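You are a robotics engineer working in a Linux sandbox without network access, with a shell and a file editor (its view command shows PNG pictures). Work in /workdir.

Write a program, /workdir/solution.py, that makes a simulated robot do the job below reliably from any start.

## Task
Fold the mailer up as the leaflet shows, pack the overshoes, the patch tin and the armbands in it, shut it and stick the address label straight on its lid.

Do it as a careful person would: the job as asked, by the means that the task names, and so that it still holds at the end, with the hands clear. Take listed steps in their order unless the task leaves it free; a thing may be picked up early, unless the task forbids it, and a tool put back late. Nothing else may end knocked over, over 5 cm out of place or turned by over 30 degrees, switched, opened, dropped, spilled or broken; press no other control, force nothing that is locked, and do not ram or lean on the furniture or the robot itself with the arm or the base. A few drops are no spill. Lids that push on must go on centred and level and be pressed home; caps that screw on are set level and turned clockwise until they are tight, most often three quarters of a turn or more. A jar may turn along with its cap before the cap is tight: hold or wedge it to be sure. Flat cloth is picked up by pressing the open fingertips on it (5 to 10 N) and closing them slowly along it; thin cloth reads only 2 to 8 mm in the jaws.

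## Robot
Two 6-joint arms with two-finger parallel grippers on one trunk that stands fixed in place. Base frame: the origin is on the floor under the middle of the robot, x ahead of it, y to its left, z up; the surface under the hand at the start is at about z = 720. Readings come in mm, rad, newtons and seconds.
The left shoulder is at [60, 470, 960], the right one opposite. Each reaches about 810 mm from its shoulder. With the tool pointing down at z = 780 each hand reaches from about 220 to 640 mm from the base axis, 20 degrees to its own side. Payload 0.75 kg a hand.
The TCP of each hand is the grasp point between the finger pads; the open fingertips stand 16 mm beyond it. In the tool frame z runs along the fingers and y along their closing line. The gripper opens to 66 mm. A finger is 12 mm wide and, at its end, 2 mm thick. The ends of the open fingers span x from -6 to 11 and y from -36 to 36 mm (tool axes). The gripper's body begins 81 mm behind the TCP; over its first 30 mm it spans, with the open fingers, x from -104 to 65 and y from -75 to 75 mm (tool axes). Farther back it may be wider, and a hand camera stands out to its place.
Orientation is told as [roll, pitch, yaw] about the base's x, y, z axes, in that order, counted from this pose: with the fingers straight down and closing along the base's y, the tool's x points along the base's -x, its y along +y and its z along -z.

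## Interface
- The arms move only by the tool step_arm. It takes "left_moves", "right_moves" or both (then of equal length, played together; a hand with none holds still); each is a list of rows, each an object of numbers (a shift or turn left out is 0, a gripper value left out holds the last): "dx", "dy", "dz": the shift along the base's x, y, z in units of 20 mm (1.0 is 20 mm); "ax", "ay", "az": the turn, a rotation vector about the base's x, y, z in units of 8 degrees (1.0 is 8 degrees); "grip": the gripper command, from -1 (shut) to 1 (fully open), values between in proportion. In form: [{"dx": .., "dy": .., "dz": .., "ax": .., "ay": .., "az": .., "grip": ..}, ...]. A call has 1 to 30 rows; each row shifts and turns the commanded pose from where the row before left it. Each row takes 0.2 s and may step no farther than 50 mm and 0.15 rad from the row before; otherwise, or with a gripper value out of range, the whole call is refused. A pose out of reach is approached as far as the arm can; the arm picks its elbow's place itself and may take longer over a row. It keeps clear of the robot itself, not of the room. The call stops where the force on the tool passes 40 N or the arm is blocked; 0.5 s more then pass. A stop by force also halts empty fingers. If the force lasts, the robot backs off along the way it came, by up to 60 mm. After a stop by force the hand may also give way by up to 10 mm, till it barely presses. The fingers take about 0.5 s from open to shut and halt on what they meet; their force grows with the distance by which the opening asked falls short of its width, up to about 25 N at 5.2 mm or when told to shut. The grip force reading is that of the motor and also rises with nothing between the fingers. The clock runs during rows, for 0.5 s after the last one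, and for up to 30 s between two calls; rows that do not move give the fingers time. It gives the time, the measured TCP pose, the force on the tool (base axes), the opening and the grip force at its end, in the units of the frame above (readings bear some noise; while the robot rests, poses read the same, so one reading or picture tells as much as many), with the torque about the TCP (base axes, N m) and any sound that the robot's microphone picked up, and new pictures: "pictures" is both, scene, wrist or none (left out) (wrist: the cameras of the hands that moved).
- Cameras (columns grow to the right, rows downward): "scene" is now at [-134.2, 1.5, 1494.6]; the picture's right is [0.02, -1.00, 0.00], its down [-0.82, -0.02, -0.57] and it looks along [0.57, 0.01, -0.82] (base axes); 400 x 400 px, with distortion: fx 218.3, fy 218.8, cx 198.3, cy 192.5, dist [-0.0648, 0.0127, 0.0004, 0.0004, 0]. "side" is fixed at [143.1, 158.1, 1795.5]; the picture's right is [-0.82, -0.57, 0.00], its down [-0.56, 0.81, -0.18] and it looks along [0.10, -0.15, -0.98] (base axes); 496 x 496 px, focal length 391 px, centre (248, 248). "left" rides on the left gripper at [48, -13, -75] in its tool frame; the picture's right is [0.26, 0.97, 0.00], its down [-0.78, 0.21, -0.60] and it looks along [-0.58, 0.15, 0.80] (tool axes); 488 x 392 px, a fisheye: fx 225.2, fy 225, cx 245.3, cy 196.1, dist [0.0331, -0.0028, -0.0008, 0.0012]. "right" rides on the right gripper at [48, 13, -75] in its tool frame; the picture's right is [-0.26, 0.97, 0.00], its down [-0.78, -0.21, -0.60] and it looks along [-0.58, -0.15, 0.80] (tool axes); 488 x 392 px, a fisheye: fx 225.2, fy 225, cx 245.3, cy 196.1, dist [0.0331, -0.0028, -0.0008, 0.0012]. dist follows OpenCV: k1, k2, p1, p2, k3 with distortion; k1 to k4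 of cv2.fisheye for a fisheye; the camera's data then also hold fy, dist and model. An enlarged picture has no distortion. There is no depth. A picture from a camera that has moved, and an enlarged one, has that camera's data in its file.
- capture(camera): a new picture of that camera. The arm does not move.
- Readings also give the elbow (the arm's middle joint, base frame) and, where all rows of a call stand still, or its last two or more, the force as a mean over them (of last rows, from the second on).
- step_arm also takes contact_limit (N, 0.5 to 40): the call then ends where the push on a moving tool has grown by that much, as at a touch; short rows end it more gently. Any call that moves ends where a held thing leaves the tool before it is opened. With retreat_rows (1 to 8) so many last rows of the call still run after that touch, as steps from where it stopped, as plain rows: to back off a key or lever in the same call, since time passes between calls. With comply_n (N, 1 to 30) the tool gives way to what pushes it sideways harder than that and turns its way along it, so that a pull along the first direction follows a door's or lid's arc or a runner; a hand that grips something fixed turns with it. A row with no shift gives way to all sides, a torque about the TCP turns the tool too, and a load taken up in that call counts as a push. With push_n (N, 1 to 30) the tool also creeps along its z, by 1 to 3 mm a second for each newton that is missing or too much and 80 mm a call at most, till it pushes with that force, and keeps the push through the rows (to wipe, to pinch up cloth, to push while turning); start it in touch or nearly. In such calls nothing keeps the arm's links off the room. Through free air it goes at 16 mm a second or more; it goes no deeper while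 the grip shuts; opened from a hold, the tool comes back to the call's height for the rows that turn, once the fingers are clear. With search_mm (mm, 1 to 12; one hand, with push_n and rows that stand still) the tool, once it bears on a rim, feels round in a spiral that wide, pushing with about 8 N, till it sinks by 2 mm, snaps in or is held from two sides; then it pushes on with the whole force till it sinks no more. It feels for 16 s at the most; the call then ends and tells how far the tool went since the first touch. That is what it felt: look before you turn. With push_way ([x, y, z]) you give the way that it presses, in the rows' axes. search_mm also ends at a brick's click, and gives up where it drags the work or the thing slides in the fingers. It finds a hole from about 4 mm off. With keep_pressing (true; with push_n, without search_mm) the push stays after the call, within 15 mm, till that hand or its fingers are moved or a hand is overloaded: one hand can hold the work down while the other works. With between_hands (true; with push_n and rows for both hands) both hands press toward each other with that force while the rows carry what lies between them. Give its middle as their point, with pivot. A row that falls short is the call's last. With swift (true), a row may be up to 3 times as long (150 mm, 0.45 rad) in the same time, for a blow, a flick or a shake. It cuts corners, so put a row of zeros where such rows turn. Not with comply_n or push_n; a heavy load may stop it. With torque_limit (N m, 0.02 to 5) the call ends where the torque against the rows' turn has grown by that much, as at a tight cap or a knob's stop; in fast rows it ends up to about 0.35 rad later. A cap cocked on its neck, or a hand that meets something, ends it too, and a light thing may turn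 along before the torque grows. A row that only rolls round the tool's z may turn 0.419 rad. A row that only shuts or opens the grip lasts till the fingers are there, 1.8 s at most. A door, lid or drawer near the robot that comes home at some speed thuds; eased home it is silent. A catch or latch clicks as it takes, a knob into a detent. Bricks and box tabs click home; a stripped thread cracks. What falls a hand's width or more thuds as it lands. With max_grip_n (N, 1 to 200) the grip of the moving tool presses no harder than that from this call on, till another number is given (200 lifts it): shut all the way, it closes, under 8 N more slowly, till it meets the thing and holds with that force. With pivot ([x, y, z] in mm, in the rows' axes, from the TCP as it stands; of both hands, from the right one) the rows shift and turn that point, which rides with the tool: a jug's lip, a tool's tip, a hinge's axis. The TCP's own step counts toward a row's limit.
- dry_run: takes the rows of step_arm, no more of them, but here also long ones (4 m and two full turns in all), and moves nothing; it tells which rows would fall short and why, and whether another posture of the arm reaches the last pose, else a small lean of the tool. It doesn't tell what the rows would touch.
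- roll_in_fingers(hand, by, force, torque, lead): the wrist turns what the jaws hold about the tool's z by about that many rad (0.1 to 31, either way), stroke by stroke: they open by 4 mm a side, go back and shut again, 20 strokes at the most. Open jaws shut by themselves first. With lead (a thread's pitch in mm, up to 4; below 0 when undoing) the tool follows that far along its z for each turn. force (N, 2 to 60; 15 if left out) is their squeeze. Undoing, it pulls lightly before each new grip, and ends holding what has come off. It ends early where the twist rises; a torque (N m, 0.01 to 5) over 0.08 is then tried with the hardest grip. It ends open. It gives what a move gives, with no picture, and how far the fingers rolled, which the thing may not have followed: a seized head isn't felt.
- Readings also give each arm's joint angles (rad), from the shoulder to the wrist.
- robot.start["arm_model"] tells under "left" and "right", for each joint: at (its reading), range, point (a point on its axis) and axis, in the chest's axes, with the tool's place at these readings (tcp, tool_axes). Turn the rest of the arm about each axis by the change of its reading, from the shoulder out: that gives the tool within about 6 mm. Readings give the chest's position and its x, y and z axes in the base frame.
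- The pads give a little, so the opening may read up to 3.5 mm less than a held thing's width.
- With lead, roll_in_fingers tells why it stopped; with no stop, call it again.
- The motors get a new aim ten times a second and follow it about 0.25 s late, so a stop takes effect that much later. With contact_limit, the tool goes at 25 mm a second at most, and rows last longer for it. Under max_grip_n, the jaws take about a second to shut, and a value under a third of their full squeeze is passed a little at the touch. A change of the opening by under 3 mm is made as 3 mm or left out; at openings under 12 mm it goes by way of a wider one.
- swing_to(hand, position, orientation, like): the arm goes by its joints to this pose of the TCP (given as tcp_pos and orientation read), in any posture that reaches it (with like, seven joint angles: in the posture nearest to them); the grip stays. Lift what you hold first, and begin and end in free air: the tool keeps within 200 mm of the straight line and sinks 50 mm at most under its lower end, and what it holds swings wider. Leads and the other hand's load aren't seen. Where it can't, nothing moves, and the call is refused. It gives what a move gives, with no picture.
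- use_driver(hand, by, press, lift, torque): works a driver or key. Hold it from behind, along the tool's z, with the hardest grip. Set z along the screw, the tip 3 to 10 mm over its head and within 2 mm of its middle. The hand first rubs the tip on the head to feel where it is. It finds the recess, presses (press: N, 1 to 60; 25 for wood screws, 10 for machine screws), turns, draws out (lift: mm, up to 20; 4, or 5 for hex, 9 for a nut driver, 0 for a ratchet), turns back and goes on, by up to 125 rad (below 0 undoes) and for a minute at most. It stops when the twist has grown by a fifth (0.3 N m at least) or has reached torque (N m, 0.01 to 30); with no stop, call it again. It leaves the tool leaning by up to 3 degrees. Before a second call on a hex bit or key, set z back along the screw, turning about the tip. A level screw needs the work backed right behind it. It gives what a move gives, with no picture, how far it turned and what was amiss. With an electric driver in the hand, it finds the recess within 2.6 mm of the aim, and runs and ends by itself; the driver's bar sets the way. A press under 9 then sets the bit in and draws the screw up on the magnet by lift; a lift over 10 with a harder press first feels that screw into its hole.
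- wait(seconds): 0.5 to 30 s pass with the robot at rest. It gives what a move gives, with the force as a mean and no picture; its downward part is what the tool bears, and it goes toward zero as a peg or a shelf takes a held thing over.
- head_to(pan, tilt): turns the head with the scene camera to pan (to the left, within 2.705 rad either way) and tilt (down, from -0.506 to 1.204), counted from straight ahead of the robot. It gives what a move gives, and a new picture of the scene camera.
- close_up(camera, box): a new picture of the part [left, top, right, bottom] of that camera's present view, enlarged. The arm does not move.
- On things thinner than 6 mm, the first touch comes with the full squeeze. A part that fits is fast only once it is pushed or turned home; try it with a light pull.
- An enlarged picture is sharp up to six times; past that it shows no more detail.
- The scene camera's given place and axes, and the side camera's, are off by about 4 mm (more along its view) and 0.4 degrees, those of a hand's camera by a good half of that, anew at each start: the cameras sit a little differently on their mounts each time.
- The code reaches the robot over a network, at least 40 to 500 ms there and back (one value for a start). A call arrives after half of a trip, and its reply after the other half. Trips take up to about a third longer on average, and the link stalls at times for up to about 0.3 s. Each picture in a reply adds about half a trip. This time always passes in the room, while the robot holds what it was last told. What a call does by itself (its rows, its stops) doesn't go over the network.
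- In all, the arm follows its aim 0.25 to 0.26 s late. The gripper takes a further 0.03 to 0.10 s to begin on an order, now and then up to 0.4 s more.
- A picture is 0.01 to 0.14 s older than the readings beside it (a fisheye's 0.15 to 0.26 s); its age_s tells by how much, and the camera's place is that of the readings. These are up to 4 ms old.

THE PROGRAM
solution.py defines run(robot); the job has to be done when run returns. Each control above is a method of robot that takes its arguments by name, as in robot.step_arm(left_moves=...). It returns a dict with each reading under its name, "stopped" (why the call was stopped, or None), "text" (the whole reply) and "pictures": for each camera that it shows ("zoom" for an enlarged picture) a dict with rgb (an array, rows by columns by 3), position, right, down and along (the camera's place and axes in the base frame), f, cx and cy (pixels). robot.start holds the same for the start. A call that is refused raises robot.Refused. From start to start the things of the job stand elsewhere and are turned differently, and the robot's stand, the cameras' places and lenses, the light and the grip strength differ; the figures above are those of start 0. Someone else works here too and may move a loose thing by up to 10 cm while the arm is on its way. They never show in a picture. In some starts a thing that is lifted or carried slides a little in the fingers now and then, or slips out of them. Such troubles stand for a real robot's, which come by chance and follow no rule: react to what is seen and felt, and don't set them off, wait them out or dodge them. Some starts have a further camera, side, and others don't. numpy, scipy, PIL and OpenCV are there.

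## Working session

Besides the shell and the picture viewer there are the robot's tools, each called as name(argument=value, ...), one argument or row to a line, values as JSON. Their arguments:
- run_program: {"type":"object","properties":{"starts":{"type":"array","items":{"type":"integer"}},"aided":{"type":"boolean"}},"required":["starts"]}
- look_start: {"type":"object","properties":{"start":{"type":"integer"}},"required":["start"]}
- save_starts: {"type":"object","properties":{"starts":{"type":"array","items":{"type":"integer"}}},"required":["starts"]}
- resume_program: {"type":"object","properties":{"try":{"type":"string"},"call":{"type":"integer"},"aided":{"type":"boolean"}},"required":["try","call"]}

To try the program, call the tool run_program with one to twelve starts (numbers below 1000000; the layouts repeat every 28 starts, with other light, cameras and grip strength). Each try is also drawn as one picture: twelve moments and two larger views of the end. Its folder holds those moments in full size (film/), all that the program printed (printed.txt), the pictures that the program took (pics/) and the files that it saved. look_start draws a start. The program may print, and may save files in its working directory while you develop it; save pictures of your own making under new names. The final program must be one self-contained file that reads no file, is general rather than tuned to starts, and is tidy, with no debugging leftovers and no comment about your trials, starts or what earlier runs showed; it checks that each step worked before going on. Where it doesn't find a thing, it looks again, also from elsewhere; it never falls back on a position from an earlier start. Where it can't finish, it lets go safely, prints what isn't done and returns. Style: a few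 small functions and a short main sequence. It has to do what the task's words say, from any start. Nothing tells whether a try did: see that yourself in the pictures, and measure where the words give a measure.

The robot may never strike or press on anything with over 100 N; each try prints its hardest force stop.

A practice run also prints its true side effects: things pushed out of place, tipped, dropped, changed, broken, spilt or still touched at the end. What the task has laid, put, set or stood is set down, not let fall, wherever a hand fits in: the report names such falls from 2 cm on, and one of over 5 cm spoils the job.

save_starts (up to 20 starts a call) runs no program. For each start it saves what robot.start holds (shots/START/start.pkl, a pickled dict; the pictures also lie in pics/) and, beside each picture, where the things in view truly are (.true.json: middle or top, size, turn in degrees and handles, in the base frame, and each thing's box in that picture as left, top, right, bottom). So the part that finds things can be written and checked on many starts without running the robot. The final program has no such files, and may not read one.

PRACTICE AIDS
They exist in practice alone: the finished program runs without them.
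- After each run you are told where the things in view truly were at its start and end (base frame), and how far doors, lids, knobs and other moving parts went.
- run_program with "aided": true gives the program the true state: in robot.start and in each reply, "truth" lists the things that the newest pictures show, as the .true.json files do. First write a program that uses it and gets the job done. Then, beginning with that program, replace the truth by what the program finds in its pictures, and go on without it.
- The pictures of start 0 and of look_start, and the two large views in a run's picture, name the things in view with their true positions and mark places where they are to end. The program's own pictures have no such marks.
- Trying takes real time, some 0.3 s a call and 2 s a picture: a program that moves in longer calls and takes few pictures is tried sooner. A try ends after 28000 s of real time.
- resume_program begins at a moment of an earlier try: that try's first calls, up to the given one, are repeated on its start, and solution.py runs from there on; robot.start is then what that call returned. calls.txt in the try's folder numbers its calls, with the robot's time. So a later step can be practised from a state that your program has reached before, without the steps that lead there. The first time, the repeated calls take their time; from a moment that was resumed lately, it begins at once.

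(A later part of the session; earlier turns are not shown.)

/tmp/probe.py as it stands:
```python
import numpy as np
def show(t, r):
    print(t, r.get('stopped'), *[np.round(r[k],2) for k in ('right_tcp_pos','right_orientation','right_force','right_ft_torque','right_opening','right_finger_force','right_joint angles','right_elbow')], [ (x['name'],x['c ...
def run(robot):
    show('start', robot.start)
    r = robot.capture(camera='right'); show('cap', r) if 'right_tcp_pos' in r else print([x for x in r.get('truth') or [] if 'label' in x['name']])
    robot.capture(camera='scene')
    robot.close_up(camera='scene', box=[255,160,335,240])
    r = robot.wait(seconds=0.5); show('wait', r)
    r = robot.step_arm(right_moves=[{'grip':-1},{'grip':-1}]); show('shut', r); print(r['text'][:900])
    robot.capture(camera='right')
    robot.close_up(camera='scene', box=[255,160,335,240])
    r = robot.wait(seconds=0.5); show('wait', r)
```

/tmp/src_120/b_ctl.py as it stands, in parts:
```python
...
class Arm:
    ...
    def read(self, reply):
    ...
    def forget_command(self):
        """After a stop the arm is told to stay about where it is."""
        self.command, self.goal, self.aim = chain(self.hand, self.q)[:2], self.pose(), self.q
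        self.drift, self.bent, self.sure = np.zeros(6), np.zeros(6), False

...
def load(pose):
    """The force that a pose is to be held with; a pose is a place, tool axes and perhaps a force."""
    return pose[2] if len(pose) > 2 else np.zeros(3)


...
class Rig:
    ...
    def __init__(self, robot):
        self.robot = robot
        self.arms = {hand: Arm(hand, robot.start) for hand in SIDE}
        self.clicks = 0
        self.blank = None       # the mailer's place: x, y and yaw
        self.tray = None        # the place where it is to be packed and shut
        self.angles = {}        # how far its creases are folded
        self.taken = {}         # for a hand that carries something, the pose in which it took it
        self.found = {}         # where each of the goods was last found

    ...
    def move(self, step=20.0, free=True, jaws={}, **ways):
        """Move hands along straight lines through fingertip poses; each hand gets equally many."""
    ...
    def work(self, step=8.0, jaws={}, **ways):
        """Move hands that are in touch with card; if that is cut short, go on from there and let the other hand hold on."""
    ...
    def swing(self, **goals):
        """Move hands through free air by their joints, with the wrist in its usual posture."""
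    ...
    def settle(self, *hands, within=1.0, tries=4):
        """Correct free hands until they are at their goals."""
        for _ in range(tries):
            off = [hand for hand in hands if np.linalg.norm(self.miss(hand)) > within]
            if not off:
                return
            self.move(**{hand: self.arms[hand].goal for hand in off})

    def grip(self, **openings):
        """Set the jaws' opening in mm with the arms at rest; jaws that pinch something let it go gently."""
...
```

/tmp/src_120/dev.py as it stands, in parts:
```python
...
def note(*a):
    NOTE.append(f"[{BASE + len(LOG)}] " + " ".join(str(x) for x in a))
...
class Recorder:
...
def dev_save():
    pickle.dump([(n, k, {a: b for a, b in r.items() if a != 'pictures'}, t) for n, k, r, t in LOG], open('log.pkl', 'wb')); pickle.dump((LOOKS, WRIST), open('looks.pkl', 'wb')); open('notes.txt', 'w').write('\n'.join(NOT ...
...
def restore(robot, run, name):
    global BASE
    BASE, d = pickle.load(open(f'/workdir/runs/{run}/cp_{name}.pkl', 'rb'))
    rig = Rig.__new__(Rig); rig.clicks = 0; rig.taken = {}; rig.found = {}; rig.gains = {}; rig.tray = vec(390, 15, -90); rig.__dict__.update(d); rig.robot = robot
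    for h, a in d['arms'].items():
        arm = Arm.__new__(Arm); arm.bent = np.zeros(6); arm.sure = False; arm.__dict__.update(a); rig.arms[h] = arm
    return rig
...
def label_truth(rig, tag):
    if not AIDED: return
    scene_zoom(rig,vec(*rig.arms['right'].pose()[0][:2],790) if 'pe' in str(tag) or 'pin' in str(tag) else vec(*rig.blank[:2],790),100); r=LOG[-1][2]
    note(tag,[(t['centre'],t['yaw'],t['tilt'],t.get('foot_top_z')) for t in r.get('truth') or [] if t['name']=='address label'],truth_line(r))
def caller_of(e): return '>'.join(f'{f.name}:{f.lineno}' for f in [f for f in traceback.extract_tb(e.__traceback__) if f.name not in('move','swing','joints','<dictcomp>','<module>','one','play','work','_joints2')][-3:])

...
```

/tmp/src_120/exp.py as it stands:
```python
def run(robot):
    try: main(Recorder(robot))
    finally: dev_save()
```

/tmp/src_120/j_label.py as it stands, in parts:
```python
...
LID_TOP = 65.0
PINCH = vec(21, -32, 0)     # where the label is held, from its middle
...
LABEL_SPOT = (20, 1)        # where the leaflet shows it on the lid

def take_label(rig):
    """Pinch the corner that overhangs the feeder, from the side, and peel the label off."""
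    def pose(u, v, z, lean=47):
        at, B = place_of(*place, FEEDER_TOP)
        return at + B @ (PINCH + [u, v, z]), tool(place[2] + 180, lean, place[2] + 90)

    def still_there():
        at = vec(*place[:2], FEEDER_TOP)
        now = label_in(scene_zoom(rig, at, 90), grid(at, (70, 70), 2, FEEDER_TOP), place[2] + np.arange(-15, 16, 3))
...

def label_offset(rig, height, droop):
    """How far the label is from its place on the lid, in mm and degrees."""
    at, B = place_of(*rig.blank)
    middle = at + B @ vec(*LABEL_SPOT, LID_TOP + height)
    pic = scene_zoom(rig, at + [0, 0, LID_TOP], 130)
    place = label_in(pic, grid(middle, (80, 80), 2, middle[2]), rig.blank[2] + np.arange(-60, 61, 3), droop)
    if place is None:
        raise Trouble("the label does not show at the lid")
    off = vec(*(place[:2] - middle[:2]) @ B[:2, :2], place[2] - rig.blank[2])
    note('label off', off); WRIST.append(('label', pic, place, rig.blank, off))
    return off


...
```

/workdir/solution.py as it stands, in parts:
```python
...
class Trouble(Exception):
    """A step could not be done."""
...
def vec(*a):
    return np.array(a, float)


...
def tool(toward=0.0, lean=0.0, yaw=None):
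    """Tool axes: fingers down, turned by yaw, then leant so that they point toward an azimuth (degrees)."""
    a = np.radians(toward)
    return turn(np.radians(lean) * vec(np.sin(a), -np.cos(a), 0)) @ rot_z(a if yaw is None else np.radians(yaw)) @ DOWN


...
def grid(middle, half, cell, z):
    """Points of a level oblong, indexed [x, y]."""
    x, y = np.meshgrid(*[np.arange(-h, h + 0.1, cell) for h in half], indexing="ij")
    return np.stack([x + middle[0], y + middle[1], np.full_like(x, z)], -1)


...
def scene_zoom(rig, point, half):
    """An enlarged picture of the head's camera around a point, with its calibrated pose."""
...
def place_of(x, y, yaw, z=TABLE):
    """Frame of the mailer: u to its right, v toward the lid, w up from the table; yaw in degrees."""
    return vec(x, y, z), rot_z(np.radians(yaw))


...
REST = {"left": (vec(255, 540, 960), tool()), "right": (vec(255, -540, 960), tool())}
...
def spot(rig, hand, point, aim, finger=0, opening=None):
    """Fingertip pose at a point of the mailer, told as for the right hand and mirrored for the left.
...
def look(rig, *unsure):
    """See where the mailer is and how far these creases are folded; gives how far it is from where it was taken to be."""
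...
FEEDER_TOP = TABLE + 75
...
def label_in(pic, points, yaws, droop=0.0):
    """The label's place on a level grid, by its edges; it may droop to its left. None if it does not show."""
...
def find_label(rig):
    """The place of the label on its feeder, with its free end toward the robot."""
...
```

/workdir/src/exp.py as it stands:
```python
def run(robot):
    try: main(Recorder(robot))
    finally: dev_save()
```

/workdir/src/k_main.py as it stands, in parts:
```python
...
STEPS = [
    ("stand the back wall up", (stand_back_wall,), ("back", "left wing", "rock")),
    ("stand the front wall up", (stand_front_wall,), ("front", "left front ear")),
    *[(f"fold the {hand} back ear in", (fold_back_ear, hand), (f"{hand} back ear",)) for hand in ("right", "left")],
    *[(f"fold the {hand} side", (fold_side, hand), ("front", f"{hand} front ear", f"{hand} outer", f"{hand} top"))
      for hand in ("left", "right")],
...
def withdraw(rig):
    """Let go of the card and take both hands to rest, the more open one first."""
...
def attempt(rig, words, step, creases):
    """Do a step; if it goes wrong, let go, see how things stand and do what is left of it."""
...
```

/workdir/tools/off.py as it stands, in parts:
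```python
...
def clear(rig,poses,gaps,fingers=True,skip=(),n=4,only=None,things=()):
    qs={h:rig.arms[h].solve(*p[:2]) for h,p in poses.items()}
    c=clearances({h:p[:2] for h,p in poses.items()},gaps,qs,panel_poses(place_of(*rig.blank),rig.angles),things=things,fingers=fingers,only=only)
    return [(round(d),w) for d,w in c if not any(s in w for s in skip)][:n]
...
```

```bash
cd /workdir && cp solution.py /tmp/probe.py && cp /tmp/clean_125.py solution.py && md5sum solution.py && ls runs/128_start3024/pics && python3 tools/mont.py /tmp/p.png 3 640 runs/128_start3024/pics/*.png && cat src/e_look.py
```

```text
960cbf42e6a7247359eb968d84efad3a  solution.py
593_right.json
593_right.png
594_scene.json
594_scene.png
595_zoom.json
595_zoom.png
598_right.json
598_right.png
599_zoom.json
599_zoom.png
# ---------------------------------------------------------------- seeing how the mailer stands

def cut_edges(name):
    """The sides of a panel that are cuts and not creases."""
    outline = np.array(PANELS[name][3], float)
    creases = [(point, axis) for own, (parent, point, axis, _) in PANELS.items() if parent and name in (own, parent)]
    sides = np.stack([outline, np.roll(outline, -1, 0)], 1)
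    return sides[[all(np.abs((side - point) @ [axis[1], axis[0]]).max() > 0.1 for point, axis in creases) for side in sides]]


CUTS = {name: cut_edges(name).reshape(-1, 2) for name in PANELS}


def draw_mailer(pic, place, angles):
    """Where a picture would show the card's faces, at twice its size; cut edges show the card's core."""
    shapes = []
    for name, (p, R) in panel_poses(place_of(*place), angles).items():
        face, cuts = np.array(PANELS[name][3]) @ R[:, :2].T + p, CUTS[name] @ R[:, :2].T + p
        sight = face.mean(0) - pic["position"]
        shapes.append((sight @ pic["along"], len(face), np.vstack([face - MID * np.sign(sight @ R[:, 2]) * R[:, 2], cuts])))
    shapes.sort(key=lambda shape: -shape[0])
    pixels = np.round(16 * (2 * project(pic, np.vstack([shape[2] for shape in shapes])) + 0.5)).astype(np.int32)
    image = np.zeros(2 * np.array(pic["rgb"].shape[:2]), np.uint8)
    for depth, corners, points in shapes:
        own, pixels = pixels[:len(points)], pixels[len(points):]
        cv2.polylines(image, list(own[corners:].reshape(-1, 2, 2)), False, 0, max(1, round(5 * pic["f"] / depth)), shift=4)
        cv2.fillPoly(image, [own[:corners]], 255, shift=4)
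    return image


def as_seen_in(other, pic, image):
    """An image that belongs to another picture from the same place, redrawn for this picture."""
    rows, columns = np.indices(pic["rgb"].shape[:2])
    rays = np.stack([(columns - pic["cx"]) / pic["f"], (rows - pic["cy"]) / pic["f"], np.ones_like(rows)], -1)
    at = project(other, other["position"] + 1000 * rays @ np.array([pic[k] for k in AXES]))
    return cv2.remap(image, at.astype(np.float32), None, cv2.INTER_LINEAR)


def wood_level(pic):
    """How bright the table is in a picture."""
    rgb = smooth(pic)
    return np.percentile(np.r_[rgb[tealness(rgb) < -0.2][:, 0], 150], 60)


def is_tray(rig):
    return rig.angle("right inner") > 80


def card_in(rig, pic):
    """Where a picture shows card, and where it tells anything: not on the black arms or the leaflet's drawings."""
    rgb, near = smooth(pic), np.ones((5, 5))
    teal, green = tealness(rgb), rgb[..., 1] - rgb[..., 0]
    card = np.uint8(teal > 0.07)
    edge = cv2.morphologyEx(card, cv2.MORPH_GRADIENT, near)
    card = np.where(edge, 2 * green > cv2.dilate(green, near) + cv2.erode(green, near), card)
    dark = (np.abs(teal + 0.02) < 0.11) & (rgb[..., 1] < 0.8 * wood_level(pic))
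    hidden = cv2.dilate(cv2.morphologyEx(np.uint8(dark), cv2.MORPH_OPEN, near), near)
    if is_tray(rig):
        at, B = place_of(*rig.blank)
        middle = vec((-70, -47, 65), (70, -47, 65), (70, 47, 65), (-70, 47, 65), (70, -47, 30), (-70, -47, 30)) @ B.T + at
        cv2.fillConvexPoly(hidden, cv2.convexHull(np.int32(project(pic, middle))), 1)
    return np.float32(card), np.float32(1 - np.maximum(hidden, as_seen_in(rig.leaflet, pic, rig.drawings)))


class Sight:
    """A picture of the mailer, to be explained by its place and the angles of some of its creases."""

    def __init__(self, rig, pic, names):
        self.pic, self.names, self.angles = pic, names, rig.angles
        self.card, self.known = card_in(rig, pic)
        self.guess = np.r_[rig.blank, [rig.angle(name) for name in names]]
        self.spread = np.r_[20, 20, 8, [10] * len(names)]
        self.pixel = (vec(*rig.blank[:2], TABLE) - pic["position"]) @ pic["along"] / pic["f"]

    def misfit(self, x, coarse):
        drawn = draw_mailer(self.pic, x[:3], {**self.angles, **dict(zip(self.names, x[3:]))})
        off = (cv2.resize(drawn, self.card.shape[::-1], interpolation=cv2.INTER_AREA) / np.float32(255) - self.card) * self.known
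        off = cv2.GaussianBlur(cv2.resize(off, None, fx=1 / coarse, fy=1 / coarse, interpolation=cv2.INTER_AREA), (0, 0), 1.0)
        return np.r_[off.ravel() * np.float32(coarse * self.pixel / 3), np.float32((x - self.guess) / self.spread)]

    def cost(self, x, coarse=1):
        off = self.misfit(x, coarse)
        return off @ off

    def refine(self, x, levels, count):
        """Fit the first few values, from coarse to fine."""
        for coarse in levels:
            off = self.misfit(x, coarse)
            steps = np.diag(np.r_[1, 1, 0.4, [1.5] * len(self.names)])[:count] * coarse**0.7
            slope = np.stack([self.misfit(x + step, coarse) - self.misfit(x - step, coarse) for step in steps]) / 2
            for _ in range(3):
                x = x - np.clip(np.linalg.solve(slope @ slope.T, slope @ off), -4, 4) @ steps
                off = self.misfit(x, coarse)
        return x

    def scan(self, x, k):
        """Try a crease at every angle."""
        return min((np.r_[x[:k], angle, x[k + 1:]] for angle in np.r_[x[k], -10:130:5]), key=lambda x: self.cost(x, 2))


def explain(rig, pic, unsure, reach):
    """Take the mailer's place, within a reach, and its angles from a picture; gives how much of it stays unexplained."""
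    loose = [name for name in ("back", "front") if rig.angle(name) > 5]
    if is_tray(rig):
        loose = ["lid", "flap"] if rig.angle("lid") < 70 else []
    names = list(unsure) + [name for name in loose if name not in unsure]
    sight = Sight(rig, pic, names)
    shifts = [np.r_[x, y, yaw, [0] * len(names)] for x in range(-reach, reach + 1, 24) for y in range(-reach, reach + 1, 24)
              for yaw in range(-reach // 4, reach // 4 + 1, 10)]
    nearest = min(sight.guess + shifts, key=lambda x: sight.cost(x, 10))
    fits = []
    for x, levels in ((sight.guess, ()), (sight.guess, (8, 5)), (nearest, (20, 20, 10, 10, 5))):
        x = sight.refine(x, levels, 3)
        for k in range(len(unsure)):
            x = sight.scan(x, 3 + k)
        fits.append(sight.refine(x, (4, 2, 2), len(x)))
    x = sight.refine(min(fits, key=sight.cost), (1,), len(x))
    rig.blank, rig.angles = x[:3], {**rig.angles, **dict(zip(names, x[3:]))}
    return sight.cost(x)


def mailer_picture(rig, margin):
    """An enlarged picture of the head's camera with all of the mailer in it."""
    poses = panel_poses(place_of(*rig.blank), rig.angles)
    points = np.vstack([np.array(PANELS[name][3]) @ R[:, :2].T + p for name, (p, R) in poses.items()])
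    low, high = points.min(0), points.max(0)
    return scene_zoom(rig, (low + high) / 2, max(high - low) / 2 + margin)


def look(rig, *unsure):
    """See where the mailer is and how far these creases are folded; gives how far it is from where it was taken to be."""
    before, angles = rig.blank, rig.angles
    for reach in (0, 120, 0):
        last = rig.blank
        doubt = explain(rig, mailer_picture(rig, 45 + reach), unsure, reach)
        seen(rig, last, doubt, unsure)
        if doubt < 250 and np.linalg.norm(rig.blank - last) < 30:
            break
    if doubt > 600:
        rig.blank, rig.angles = before, angles
        raise Trouble("the mailer does not look as it should")
    return np.linalg.norm((rig.blank - before) * [1, 1, 2])


def need(rig, crease, least):
    """Make sure that a crease has been seen to stand at least at an angle."""
    if rig.angle(crease) < least:
        raise Trouble(f"the {crease} crease stands at only {rig.angle(crease):.0f} degrees")


def approach(rig, poses):
    """Swing hands to poses that go with the mailer, and anew if it has been moved meanwhile."""
    for _ in range(4):
        rig.swing(**poses())
        if look(rig) < 15:
            return
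    raise Trouble("the mailer does not keep still")


# ---------------------------------------------------------------- finding the other things

FEEDER_TOP = TABLE + 75
BOARD = TABLE + 9
DECK = vec(182, 0, 835)     # the front edge of the robot's own deck, which hides some of the table
UNDER_DECK = (DECK[0] - 100, 0, 0, 200, 1400)
LABEL_EDGES = rim(oblong(60, 80), 3.0)


def is_wood(rgb):
    return tealness(rgb) < -0.14


def is_pale(pic, rgb):
    return (np.abs(tealness(rgb) + 0.03) < 0.09) & (rgb[..., 2] > 0.75 * wood_level(pic))


def over_deck(pic, points):
    """Which points the head's camera sees over the deck."""
    ray, edge = points - pic["position"], DECK - pic["position"]
    return ray[..., 0] * edge[2] < (edge[0] + 8) * ray[..., 2]


def light_to_dark(deep, inner, outer, far):
    return (inner - outer)[..., 2] / 15 * (far[..., 2] < 0.75 * inner[..., 2]) * (np.abs(tealness(inner) + 0.03) < 0.12)


def heading(R):
    return np.degrees(np.arctan2(R[1, 0], R[0, 0]))


def label_in(pic, points, yaws, droop=0.0):
    """The label's place on a level grid, by its edges; it may droop to its left. None if it does not show."""
    def pose(x):
        return vec(x[0], x[1], points[0, 0, 2]), rot_z(np.radians(x[2])) @ turn(np.radians([x[3], x[4], 0]))

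    pale = cv2.morphologyEx(np.uint8(is_pale(pic, colours(pic, points))), cv2.MORPH_CLOSE, disc(4))
    place, match = search(points, 2.0 * pale - 1, oblong(60, 80), yaws, 8)
    x, _, count = fit_edges(lambda x: [(pic, *put(LABEL_EDGES, pose(x)))], np.r_[place, 0, -droop], [5, 5, 6] + [0.1 + droop / 4] * 2,
                            (12, 6, 3, 2), light_to_dark)
    note('label', x, round(match, 2), round(count / LABEL_EDGES.shape[1], 2))
    return x[:3] if match > 0.4 and count > 0.5 * LABEL_EDGES.shape[1] else None


def views_of(rig, hand, middle, half):
    """Pictures of a part of the table: from the head, then from two places of a hand."""
    yield scene_zoom(rig, middle, half)
    for aside in (70, -70):
        rig.grip(**{hand: 66})
        rig.swing(**{hand: (middle + [-50, aside, 190], tool(0, 0, 0))})
        pic = hand_look(rig, hand)
        rig.swing(**{hand: REST[hand]})
        yield pic


def find_label(rig):
    """The place of the label on its feeder, with its free end toward the robot."""
    middle = vec(420, -330, FEEDER_TOP)
    for pic in views_of(rig, "right", middle, 290):
        place = label_in(pic, grid(middle, (230, 280), 2, FEEDER_TOP), range(-180, 0, 3))
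        if place is not None:
            return place
    raise Trouble("the label is not to be seen")


def find_board(rig):
    middle = vec(430, 420, BOARD)
    pic, points = scene_zoom(rig, middle, 330), grid(middle, (280, 320), 4, BOARD)
    rgb = colours(pic, points)
    pale = cv2.morphologyEx(np.uint8(is_pale(pic, rgb)), cv2.MORPH_CLOSE, disc(9))
    return search(points, np.where(pale, 1.0, -1.0 * is_wood(rgb)), oblong(150, 270), range(0, 180, 3), 15)[0]


def find_leaflet(rig):
    """The middle of the strip of table behind the leaflet's foot; notes where its drawings show."""
    pic, points = scene_zoom(rig, vec(690, 40, 850), 470), grid((660, 40), (170, 480), 5, TABLE)
    card = cv2.dilate(draw_mailer(pic, rig.blank, rig.angles)[::2, ::2], disc(3))
    rig.leaflet, rig.drawings = pic, cv2.dilate(np.uint8((tealness(smooth(pic)) > 0.05) & (card == 0)), disc(2))
    table = is_wood(colours(pic, points)) | (sample(card, project(pic, points)) > 0)
    return search(points, 1.0 - 2 * table, oblong(100, 420), range(-30, 31, 2), 25)[0]


def survey(rig):
    """Find the mailer, and what it and the hands have to keep clear of, each as x, y, yaw, length and width."""
    for pan in (0.0, 0.0, 0.15, -0.15):
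        rig.blank = calibrate(rig, pan)
        if rig.blank is not None:
            break
    else:
        raise Trouble("the flat mailer is not to be seen")
    label = find_label(rig)
    at, B = place_of(*label)
    rig.obstacles = {"leaflet": (*find_leaflet(rig), 100, 420), "board": (*find_board(rig), 150, 270), "label": (*label, 60, 80),
                     "feeder": (*(at + 43 * B[:, 1])[:2], label[2], 120, 118)}
    rig.tray = best_place(rig, vec(390, 10, -90), (0, 0), vec((190, -70), (190, -30), (190, 10), (-120, 0)), 0)
    note(rig.obstacles, rig.tray)


def is_good(name, pic, rgb):
    """Where a thing's own colours show, on a grid of 2 mm; what the dark pack's rim encloses is print or glare."""
    r, g, b = np.moveaxis(rgb, -1, 0)
    if name == "patch tin":
        return (g < 0.68 * r) & (b > 0.72 * g) & (r > 0.4 * wood_level(pic))
    if name == "armbands":
        return (g - b > 2.5 * np.abs(r - g)) & (b < 0.72 * g)
    around = cv2.morphologyEx(np.float32(np.nan_to_num(g)), cv2.MORPH_CLOSE, disc(2))
    dark = np.uint8((np.abs(tealness(rgb) + 0.03) < 0.11) & (g < np.maximum(0.58 * wood_level(pic), 0.85 * around)))
    body = binary_fill_holes(cv2.morphologyEx(dark, cv2.MORPH_CLOSE, disc(2)))
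    logo = cv2.morphologyEx(np.uint8((g > 0.62 * r) & (g < 0.92 * r) & (b < 0.62 * g)), cv2.MORPH_OPEN, disc(2))
    logo &= body | cv2.morphologyEx(dark, cv2.MORPH_CLOSE, disc(10))
    return (body | (logo > 0)) & (cv2.dilate(logo, disc(26)) > 0)


def good_in(name, pic, points, yaws, frame=(np.zeros(3), np.eye(3))):
    """A thing's place on a grid of 2 mm that lies in a frame at half its height, and how well it fits."""
    length, width = GOODS[name][:2]
    own = seen = True
    for z in (-7, 7):
        level = (points + [0, 0, z]) @ frame[1].T + frame[0]
        rgb = np.where(("model" in pic or over_deck(pic, level)[..., None]), colours(pic, level), np.nan)
        seen = seen & np.isfinite(rgb[..., 0])
        mask = cv2.morphologyEx(np.uint8(binary_fill_holes(is_good(name, pic, rgb))), cv2.MORPH_OPEN, disc(1))
        own = own & cv2.morphologyEx(mask, cv2.MORPH_CLOSE, disc(9), borderValue=0)
    round_one = 24 * np.stack([rot_z(a)[:2, 0] for a in np.linspace(0, 2 * np.pi, 24)])
    outline, yaws = (round_one, [0]) if length == width else (oblong(length, width), yaws)
    place, match = search(points, (2.0 * own - 1) * seen, outline, yaws, 10)
    return place, match * (4 * own.sum() > 0.3 * length * width)


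def find_good(rig, name):
    middle = vec(420, 300, BOARD + 8)
    for pic in views_of(rig, "left", middle, 400):
        place, match = good_in(name, pic, grid(middle, (270, 390), 2, middle[2]), range(0, 180, 6))
        note('found', name, place, round(match, 2)); WRIST.append((name, pic, None, 0, place))
        if match > 0.25:
            return place
    raise Trouble(f"the {name} cannot be found")


def good_at_hand(rig, name, height):
    """The place of a thing whose middle is at a height, as the left hand sees it below or between its fingers, or None."""
    pic = hand_look(rig, "left")
    p, R = rig.arms["left"].pose()
    at, B = place_of(*p[:2], heading(R), height)
    place, match = good_in(name, pic, grid((0, 0), (100, 80), 2, 0), range(-90, 90, 2), (at, B))
    note('at hand', name, place, round(match, 2)); WRIST.append((name, pic, (at, B), rig.arms["left"].gap, place))
    return np.r_[(at + B @ vec(*place[:2], 0))[:2], heading(R) + place[2]] if match >= 0.3 else None
```

View /tmp/p.png

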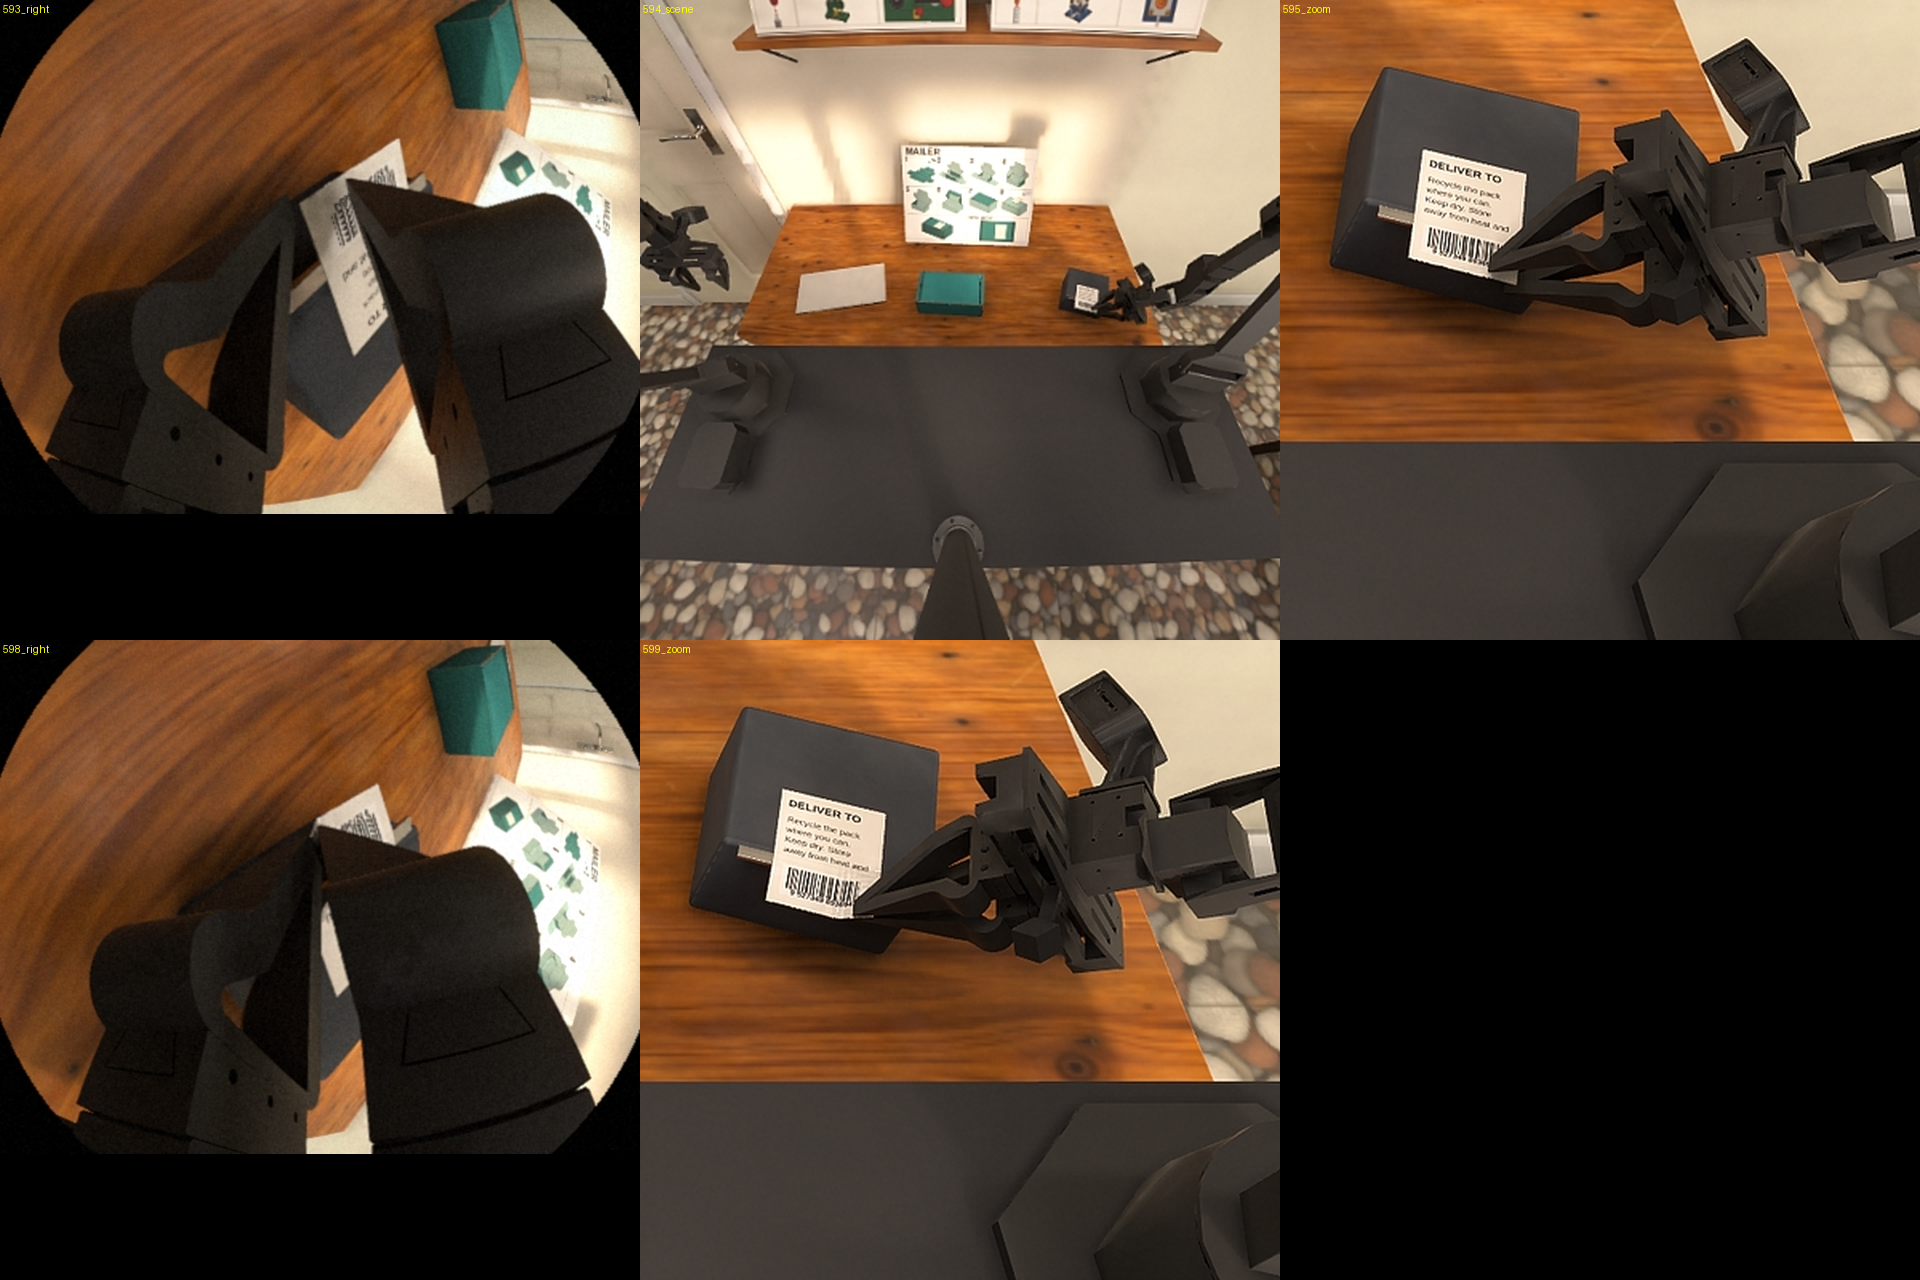

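```bash
cd /workdir && cat > tools/pinch.py <<'E'
import pickle, glob, re, sys, numpy as np
np.set_printoptions(precision=1, suppress=True, linewidth=200)
lo = int(sys.argv[1])
for f in sorted(glob.glob('runs/*/log.pkl'), key=lambda f: (int(f.split('/')[1].split('_')[0]), f)):
    run = f.split('/')[1]
    if int(run.split('_')[0]) < lo: continue
    try: L = pickle.load(open(f, 'rb'))
    except Exception: continue
    prev = None
    for n, k, r, t in L:
        if n == 'step_arm' and list(k) == ['right_moves'] and k['right_moves'] == [{'grip': -1.0}] * 2 and prev is not None and abs(prev['right_opening'] - 20) < 1 and prev['right_tcp_pos'][1] < -200 and 780 < prev['right_tcp_pos'][2] < 830:
            d = np.array(r['right_tcp_pos']) - prev['right_tcp_pos']
            print(run, int(run.split('start')[1]) % 28, 'move', d, 'dF', np.array(r['right_force']) - prev['right_force'], 'gap', r['right_opening'], r['stopped'] or '')
        if 'right_tcp_pos' in r: prev = r
E
python3 tools/pinch.py 100 | cut -c1-130
```

```text
100_start121 9 move [0.8 0.7 2.1] dF [-6.7 -7.2  9.9] gap 5.3 
100_start122 10 move [-1.4  1.   6.5] dF [-9.4 -0.7 16.3] gap 0.2 
100_start123 11 move [-1.6  1.3  6.5] dF [-12.5  -1.2  10.5] gap 0.0 
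100_start124 12 move [-0.8  3.6  4.4] dF [-7.6  0.9 11.7] gap 1.0 
100_start125 13 move [-2.2  1.2  6.9] dF [-11.1  -1.5  14.2] gap 0.6 
100_start126 14 move [0.7 4.  4.6] dF [-2.8  2.4 11.1] gap 1.0 
100_start127 15 move [0.2 4.4 2.2] dF [-0.6  3.1  7.9] gap 2.6 
103_start131 19 move [0.5 0.9 0.7] dF [-1.5 -5.7  7.9] gap 10.0 
103_start132 20 move [1.2 3.3 4.6] dF [-4.3 -0.8 16.6] gap 0.8 
103_start133 21 move [-0.4  1.4  7.3] dF [-8.8  0.5  8.9] gap 0.0 
103_start134 22 move [0.  3.3 5.3] dF [-6.  -2.4 10.2] gap 0.5 
103_start135 23 move [-1.9  2.9  4.9] dF [-8.5  0.8 13. ] gap 0.7 
103_start136 24 move [1.  3.6 5.2] dF [-6.6 -6.5 15.9] gap 0.9 
103_start137 25 move [-1.5  0.8  6.9] dF [-10.8  -3.4  10.9] gap 0.1 
103_start138 26 move [-1.2  2.6  3.7] dF [-7.9 -1.8 13.8] gap 0.8 
103_start139 27 move [-1.7  2.3  7.3] dF [-10.2  -1.8  12. ] gap 0.0 
103_start156 16 move [-0.9  0.4  3.5] dF [-6.2 -0.6 11.4] gap 2.0 
103_start173 5 move [-0.5  3.8  5.5] dF [-2.8 -1.6  9.8] gap 0.4 
107_start140 0 move [ 0.2 -0.8  0.2] dF [-2.9 -4.2  6.5] gap 7.5 
107_start141 1 move [ 0.1 -0.5  1.8] dF [-12.9  -4.2   6.5] gap 3.4 
107_start142 2 move [-1.6  2.3  6. ] dF [-8.9  2.1 13.5] gap 0.2 
107_start143 3 move [ 0.  -0.1 -0.2] dF [-2.3 -2.2  2.9] gap 4.7 
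107_start144 4 move [0.3 3.8 5.1] dF [-2.9 -4.2 14.1] gap 0.6 
107_start146 6 move [-1.1  2.5  5.9] dF [-5.3 -6.1 15.9] gap 0.9 
107_start147 7 move [-0.6  2.6  5.8] dF [-6.9 -4.1 13.2] gap 0.8 
107_start148 8 move [0.7 4.1 4.5] dF [-3.9 -3.  15. ] gap 1.1 
107_start149 9 move [ 0.2  0.  -0.1] dF [-3.8 -8.3  4.7] gap 6.1 
107_start150 10 move [-1.6  1.   5. ] dF [-8.5 -1.5 13.3] gap 0.4 
107_start151 11 move [-2.2  1.8  8. ] dF [-12.3  -2.1  11.7] gap 0.3 
107_start185 17 move [-2.   1.9  6.2] dF [-7.7 -3.5 14. ] gap 0.0 
108_start1000 20 move [1.2 5.3 4.6] dF [-0.9  3.   9. ] gap 0.0 
108_start1001 21 move [-1.2  0.6  6.4] dF [-12.5   0.9   9.9] gap 0.0 
108_start1002 22 move [0.8 3.2 4.7] dF [-1.8 -1.8  7.1] gap 0.9 
108_start1003 23 move [-1.6  2.   6.4] dF [-8.3 -1.8 15.3] gap 0.5 
108_start1004 24 move [ 0.3  0.1 -0.1] dF [-0.9 -9.   5.6] gap 7.4 
108_start1005 25 move [-2.   1.5  7.2] dF [-8.1 -0.6 10.1] gap 0.0 
108_start1006 26 move [-1.7  3.   0.9] dF [-4.3  2.8  7.8] gap 2.2 
108_start1007 27 move [-1.9  2.5  4.9] dF [-10.   -2.9   8.5] gap 0.0 
108_start1008 0 move [0.4 3.4 3.4] dF [-2.4 -1.2 14. ] gap 1.5 
108_start1009 1 move [-1.   2.9  6.4] dF [ 1.3 -2.  10.8] gap 0.5 
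108_start1010 2 move [-0.9  3.2  6.3] dF [-11.    4.   13.5] gap 0.5 
108_start1011 3 move [-0.3  0.5  0.1] dF [-5.4 -0.9  6.1] gap 4.3 
112_start2016 0 move [0.2 2.9 3.7] dF [-2.7  0.6 12.6] gap 1.5 
115_start2023 7 move [ 0.  -0.2 -0.1] dF [ 0.1 -3.2  4.8] gap 8.6 
```

```bash
cd /workdir && cp -r src /tmp/src_125 && python3 - <<'E'
p='src/j_label.py'
s=open(p).read()
a=s.index('def take_label(rig):'); b=s.index('def label_offset(')
new='''def label_near(rig, place):
    """The label's place if it lies about here on the feeder, else None."""
    at = vec(*place[:2], FEEDER_TOP)
    now = label_in(scene_zoom(rig, at, 90), grid(at, (70, 70), 2, FEEDER_TOP), place[2] + np.arange(-15, 16, 3))
    return now if now is not None and np.abs(now - place).max() < 10 else None


def peel_label(rig):
    """Pinch the corner that overhangs the feeder, from the side, and peel the label off."""
    def pose(u, v, z, lean=47):
        at, B = place_of(*place, FEEDER_TOP)
        return at + B @ (PINCH + [u, v, z]), tool(place[2] + 180, lean, place[2] + 90)

    rig.swing(**REST)
    look(rig)
    for _ in range(3):
        place = find_label(rig)
        rig.grip(right=20)
        rig.swing(right=pose(45, 0, 80))
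        rig.move(step=10, right=[pose(30, 0, 30), pose(30, 0, 0)])
        rig.settle("right")
        now = label_near(rig, place)
        if now is not None:
            place = now
            break
        rig.move(right=pose(45, 0, 80))
        rig.swing(right=REST["right"])
    else:
        raise Trouble("the label does not keep still")
    rig.move(step=4, right=[pose(24, 0, 0), pose(0, 0, -2)])
    rig.found["label"], rig.taken["right"] = place, rig.arms["right"].goal
    rig.grip(right=0)
    label_truth(rig,('pinched', place_of(*place)[1].T @ (rig.arms['right'].pose()[0] - vec(*place[:2], FEEDER_TOP))))
    rig.work(step=4, right=[pose(0, -2, 12), pose(0, -4, 40, 55), pose(0, -4, 90, 70)])
    label_truth(rig,'peeled')
    rig.move(step=15, right=spot(rig, "right", (LABEL_SPOT[0] + 16, PINCH[1], LID_TOP + 90), (90, 72, 0)))


def take_label(rig):
    """Get the label into the right hand; jaws that have been shut on it stay shut unless it is seen on the feeder."""
    if not rig.taken:
        peel_label(rig)
    if label_near(rig, rig.found["label"]) is not None:
        rig.taken.clear()
        raise Trouble("the label has stayed on the feeder")


'''
open(p,'w').write(s[:a]+new+s[b:])
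p='src/b_ctl.py'
s=open(p).read()
s=s.replace("# where each of the goods was last found","# where each of the loose things was last found")
open(p,'w').write(s)
E
grep -n "rig.found\|rig.taken" src/*.py | cut -c1-170; cp src/full.txt src/exp.py && cat tools/mk.sh && sh tools/mk.sh && python3 -c "import ast;ast.parse(open('solution.py').read())" && wc -l solution.py
```

```text
src/dev.py:29:    rig = Rig.__new__(Rig); rig.clicks = 0; rig.taken = {}; rig.found = {}; rig.gains = {}; rig.tray = vec(390, 15, -90); rig.__dict__.update(d); rig.robot 
src/h_pack.py:28:    return "left" in rig.taken and abs(rig.arms["left"].gap + 1.5 - GOODS[name][1]) < 4
src/h_pack.py:58:    rig.taken["left"] = rig.arms["left"].goal
src/h_pack.py:60:        rig.taken.clear()
src/h_pack.py:90:    rig.taken.clear()
src/h_pack.py:101:        rig.taken.clear()
src/h_pack.py:104:        before, place = rig.found.get(name), find_good(rig, name)
src/h_pack.py:105:        rig.found[name] = place
src/j_label.py:39:    rig.found["label"], rig.taken["right"] = place, rig.arms["right"].goal
src/j_label.py:49:    if not rig.taken:
src/j_label.py:51:    if label_near(rig, rig.found["label"]) is not None:
src/j_label.py:52:        rig.taken.clear()
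src/j_label.py:75:    if not rig.taken:
src/j_label.py:94:    rig.taken.clear()
src/k_main.py:28:                if 0.8 < arm.gap < 60 and hand not in rig.taken:
src/k_main.py:53:        for hand, pose in list(rig.taken.items()):
src/k_main.py:57:            del rig.taken[hand]
cd /workdir; cat src/[a-z]_*.py src/dev.py src/exp.py > solution.py; python3 -c "import ast;ast.parse(open('solution.py').read())"
2336 solution.py
```

run_program(
  starts=[3024],
  aided=true,
)

```text
start 3024: the program ran to its end; ended at 1415 s after 683 calls; force stops 0; side effects: none; picture: runs/129_start3024/film.png
truly, at the start (base frame, mm): mailer middle [258.0, 1.0, 721.0], turned -108.0 degrees; overshoes middle [443.0, 278.0, 737.0], turned -86.0 degrees; mailer inside top [262.0, 0.0, 723.0], turned -108.0 degrees; patch tin middle [421.0, 375.0, 737.0], turned -170.0 degrees; armbands middle [418.0, 454.0, 737.0], turned -165.0 degrees; address label middle [341.0, -360.0, 795.0], turned -108.0 degrees; small order board middle [428.0, 361.0, 724.0], turned -170.0 degrees; mailer back wall middle [339.0, -25.0, 721.0], turned to -0.0 degrees (shut 90.0, open 0.0); mailer right back ear middle [303.0, -133.0, 721.0], turned to 0.0 degrees (shut 90.0, open 0.0); mailer right outer wall middle [219.0, -117.0, 721.0], turned to -0.0 degrees (shut 90.0, open 0.0); mailer lid middle [419.0, -51.0, 721.0], turned to -0.0 degrees (shut 90.0, open 0.0); mailer front wall middle [177.0, 28.0, 721.0], turned to -0.0 degrees (shut 90.0, open 0.0); mailer right wall top middle [208.0, -150.0, 721.0], turned to 0.0 degrees (shut 90.0, open 0.0); mailer right lid wing middle [387.0, -151.0, 721.0], turned to 0.0 degrees (shut 90.0, open 0.0); mailer right front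 ear middle [143.0, -80.0, 721.0], turned to -0.0 degrees (shut 90.0, open 0.0); mailer left back ear middle [373.0, 83.0, 721.0], turned to 0.0 degrees (shut 90.0, open 0.0)
truly, at the end (base frame, mm): mailer middle [380.0, 17.0, 721.0], turned -91.0 degrees; overshoes middle [381.0, -9.0, 731.0], turned 0.0 degrees; mailer inside top [384.0, 17.0, 723.0], turned -91.0 degrees; patch tin middle [386.0, -17.0, 748.0], turned 123.0 degrees; armbands middle [386.0, 46.0, 731.0], turned -1.0 degrees; address label middle [383.0, -3.0, 784.0], turned -91.0 degrees; label feeder middle [382.0, -373.0, 757.0], turned -108.0 degrees; small order board middle [428.0, 361.0, 724.0], turned -170.0 degrees
truly, parts that move: mailer back wall turns from 90 (shut) to 0 (open) degrees: -0 at the start, -0 to 145.5 on the way, 91.1 at the end; mailer right back ear turns from 90 (shut) to 0 (open) degrees: 0 at the start, -9.1 to 151.8 on the way, 89.5 at the end; mailer right outer wall turns from 90 (shut) to 0 (open) degrees: -0 at the start, -0 to 90.8 on the way, 89.6 at the end; mailer lid turns from 90 (shut) to 0 (open) degrees: -0 at the start, -3.2 to 91.5 on the way, 91.5 at the end; mailer front wall turns from 90 (shut) to 0 (open) degrees: -0 at the start, -0 to 89.9 on the way, 89.3 at the end; mailer right wall top turns from 90 (shut) to 0 (open) degrees: 0 at the start, -0.1 to 99.4 on the way, 85.8 at the end; mailer right lid wing turns from 90 (shut) to 0 (open) degrees: 0 at the start, 0 to 156.8 on the way, 92.1 at the end; mailer right front ear turns from 90 (shut) to 0 (open) degrees: -0 at the start, -0 to 162 on the way, 89.5 at the end
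The mailer is folded, packed, shut and labelled.
```

```bash
cd /workdir && grep -n "label\|pinched\|peeled\|over\b\|free\|done" runs/129_start3024/notes.txt | cut -c1-170 | tail -22; cat > src/exp.py <<'E'
def run(robot):
    rig = restore(Recorder(robot), '129_start3024', 's12')
    later = pickle.load(open('/workdir/runs/129_start3024/cp_s13.pkl', 'rb'))[1]
    rig.found, rig.taken = later['found'], later['taken']
    for arm in rig.arms.values():
        arm.read(robot.start); arm.forget_command()
    rig.arms['right'].opening, rig.arms['left'].opening = 0, robot.start['left_opening']
    print(robot.start['stopped'], robot.start['right_opening'], robot.start['right_force'], robot.start['right_tcp_pos'])
    first = [1]
    def stopped_once(rig):
        if first:
            first.clear(); raise Trouble('(the recorded stop)')
        take_label(rig)
    try:
        attempt(rig, 'take the label', (stopped_once,), ())
        for k in range(13, len(STEPS)): attempt(rig, *STEPS[k])
        withdraw(rig); print('DONE')
    except Exception as e: print(caller_of(e), repr(e)[:150]); note(traceback.format_exc())
    finally: dev_save()
E
sh tools/mk.sh
```

```text
318:[593] label [ 408.2 -292.1 -123.7   -0.    -0. ] -0.07 0.01
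322:[601] label [388.6  -9.8 -97.2  -1.3 -22.1] 0.66 0.91
323:[601] label off [ 3.3  6.4 -6.6]
324:[602] over [([384.0, -7.0, 821.0], -96.0, 23, [807.0, 835.0])] Rwato=86 li=91 Rliwi=92 Rfrea=90 Rinwa=94 Rouwa=90 tufl=88 frwa=89 Rbaea=90 bawa=91 mailer@[380.0, 16.0
325:[608] label [383.2  -6.2 -92.7  -1.8 -23. ] 0.66 0.9
326:[608] label off [-0.2  0.9 -2. ]
327:[609] over [([380.0, -4.0, 820.0], -91.0, 24, [806.0, 834.0])] Rwato=86 li=91 Rliwi=92 Rfrea=90 Rinwa=94 Rouwa=90 frwa=89 tufl=88 Rbaea=90 bawa=91 mailer@[380.0, 16.0
328:[617] free [([383.0, -3.0, 786.0], -91.0, 6, [783.0, 789.0])] li=91 Rwato=86 tufl=88 frwa=89 bawa=91 Rliwi=92 Rfrea=90 Rinwa=94 Rouwa=90 Lwato=82 mailer@[380.0, 16.0,
331:[622] SEE rub_label [382.  13. -91.] moved [ 0. -0. -0.] err [ 0. -2. -0.] doubt 27 lid:93/91.4 flap:90/88.1
332:[623] label [382.9  -6.1 -91.1   0.    0. ] 0.84 0.78
333:[623] label off [-0.6  0.3 -0.2]
336:[638] SEE rub_label [382.  13. -91.] moved [-0. -0. -0.] err [-0. -2. -0.] doubt 30 lid:93/91.5 flap:90/88.1
337:[639] label [382.6  -6.5 -91.2   0.    0. ] 0.84 0.78
338:[639] label off [-0.7  0.3 -0.3]
341:[654] SEE rub_label [382.  14. -91.] moved [ 0.  1. -0.] err [ 0. -2.  1.] doubt 27 lid:93/91.5 flap:90/88.1
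342:[655] label [382.5  -5.8 -91.2   0.   -0. ] 0.84 0.78
343:[655] label off [-0.3 -0.  -0.2]
346:[671] SEE rub_label [382.  14. -91.] moved [-0. -0. -0.] err [-0. -2.  0.] doubt 28 lid:93/ flap:90/
347:[672] done [([383.0, -3.0, 784.0], -91.0, 3, [782.0, 786.0])] Lwato=82 Rwato=86 Louwa=90 Lfrea=90 Rouwa=90 Lliwi=89 Linwa=97 Rfrea=90 mailer@[380.0, 17.0, 721.0],-91.
354:[680] SEE check_label [381.  14. -91.] moved [-0. -0.  0.] err [-0. -2.  1.] doubt 32 lid:92/ flap:90/
355:[681] label [382.5  -5.6 -91.4   0.    0. ] 0.84 0.78
356:[681] label off [-0.6  0.4 -0.5]
```

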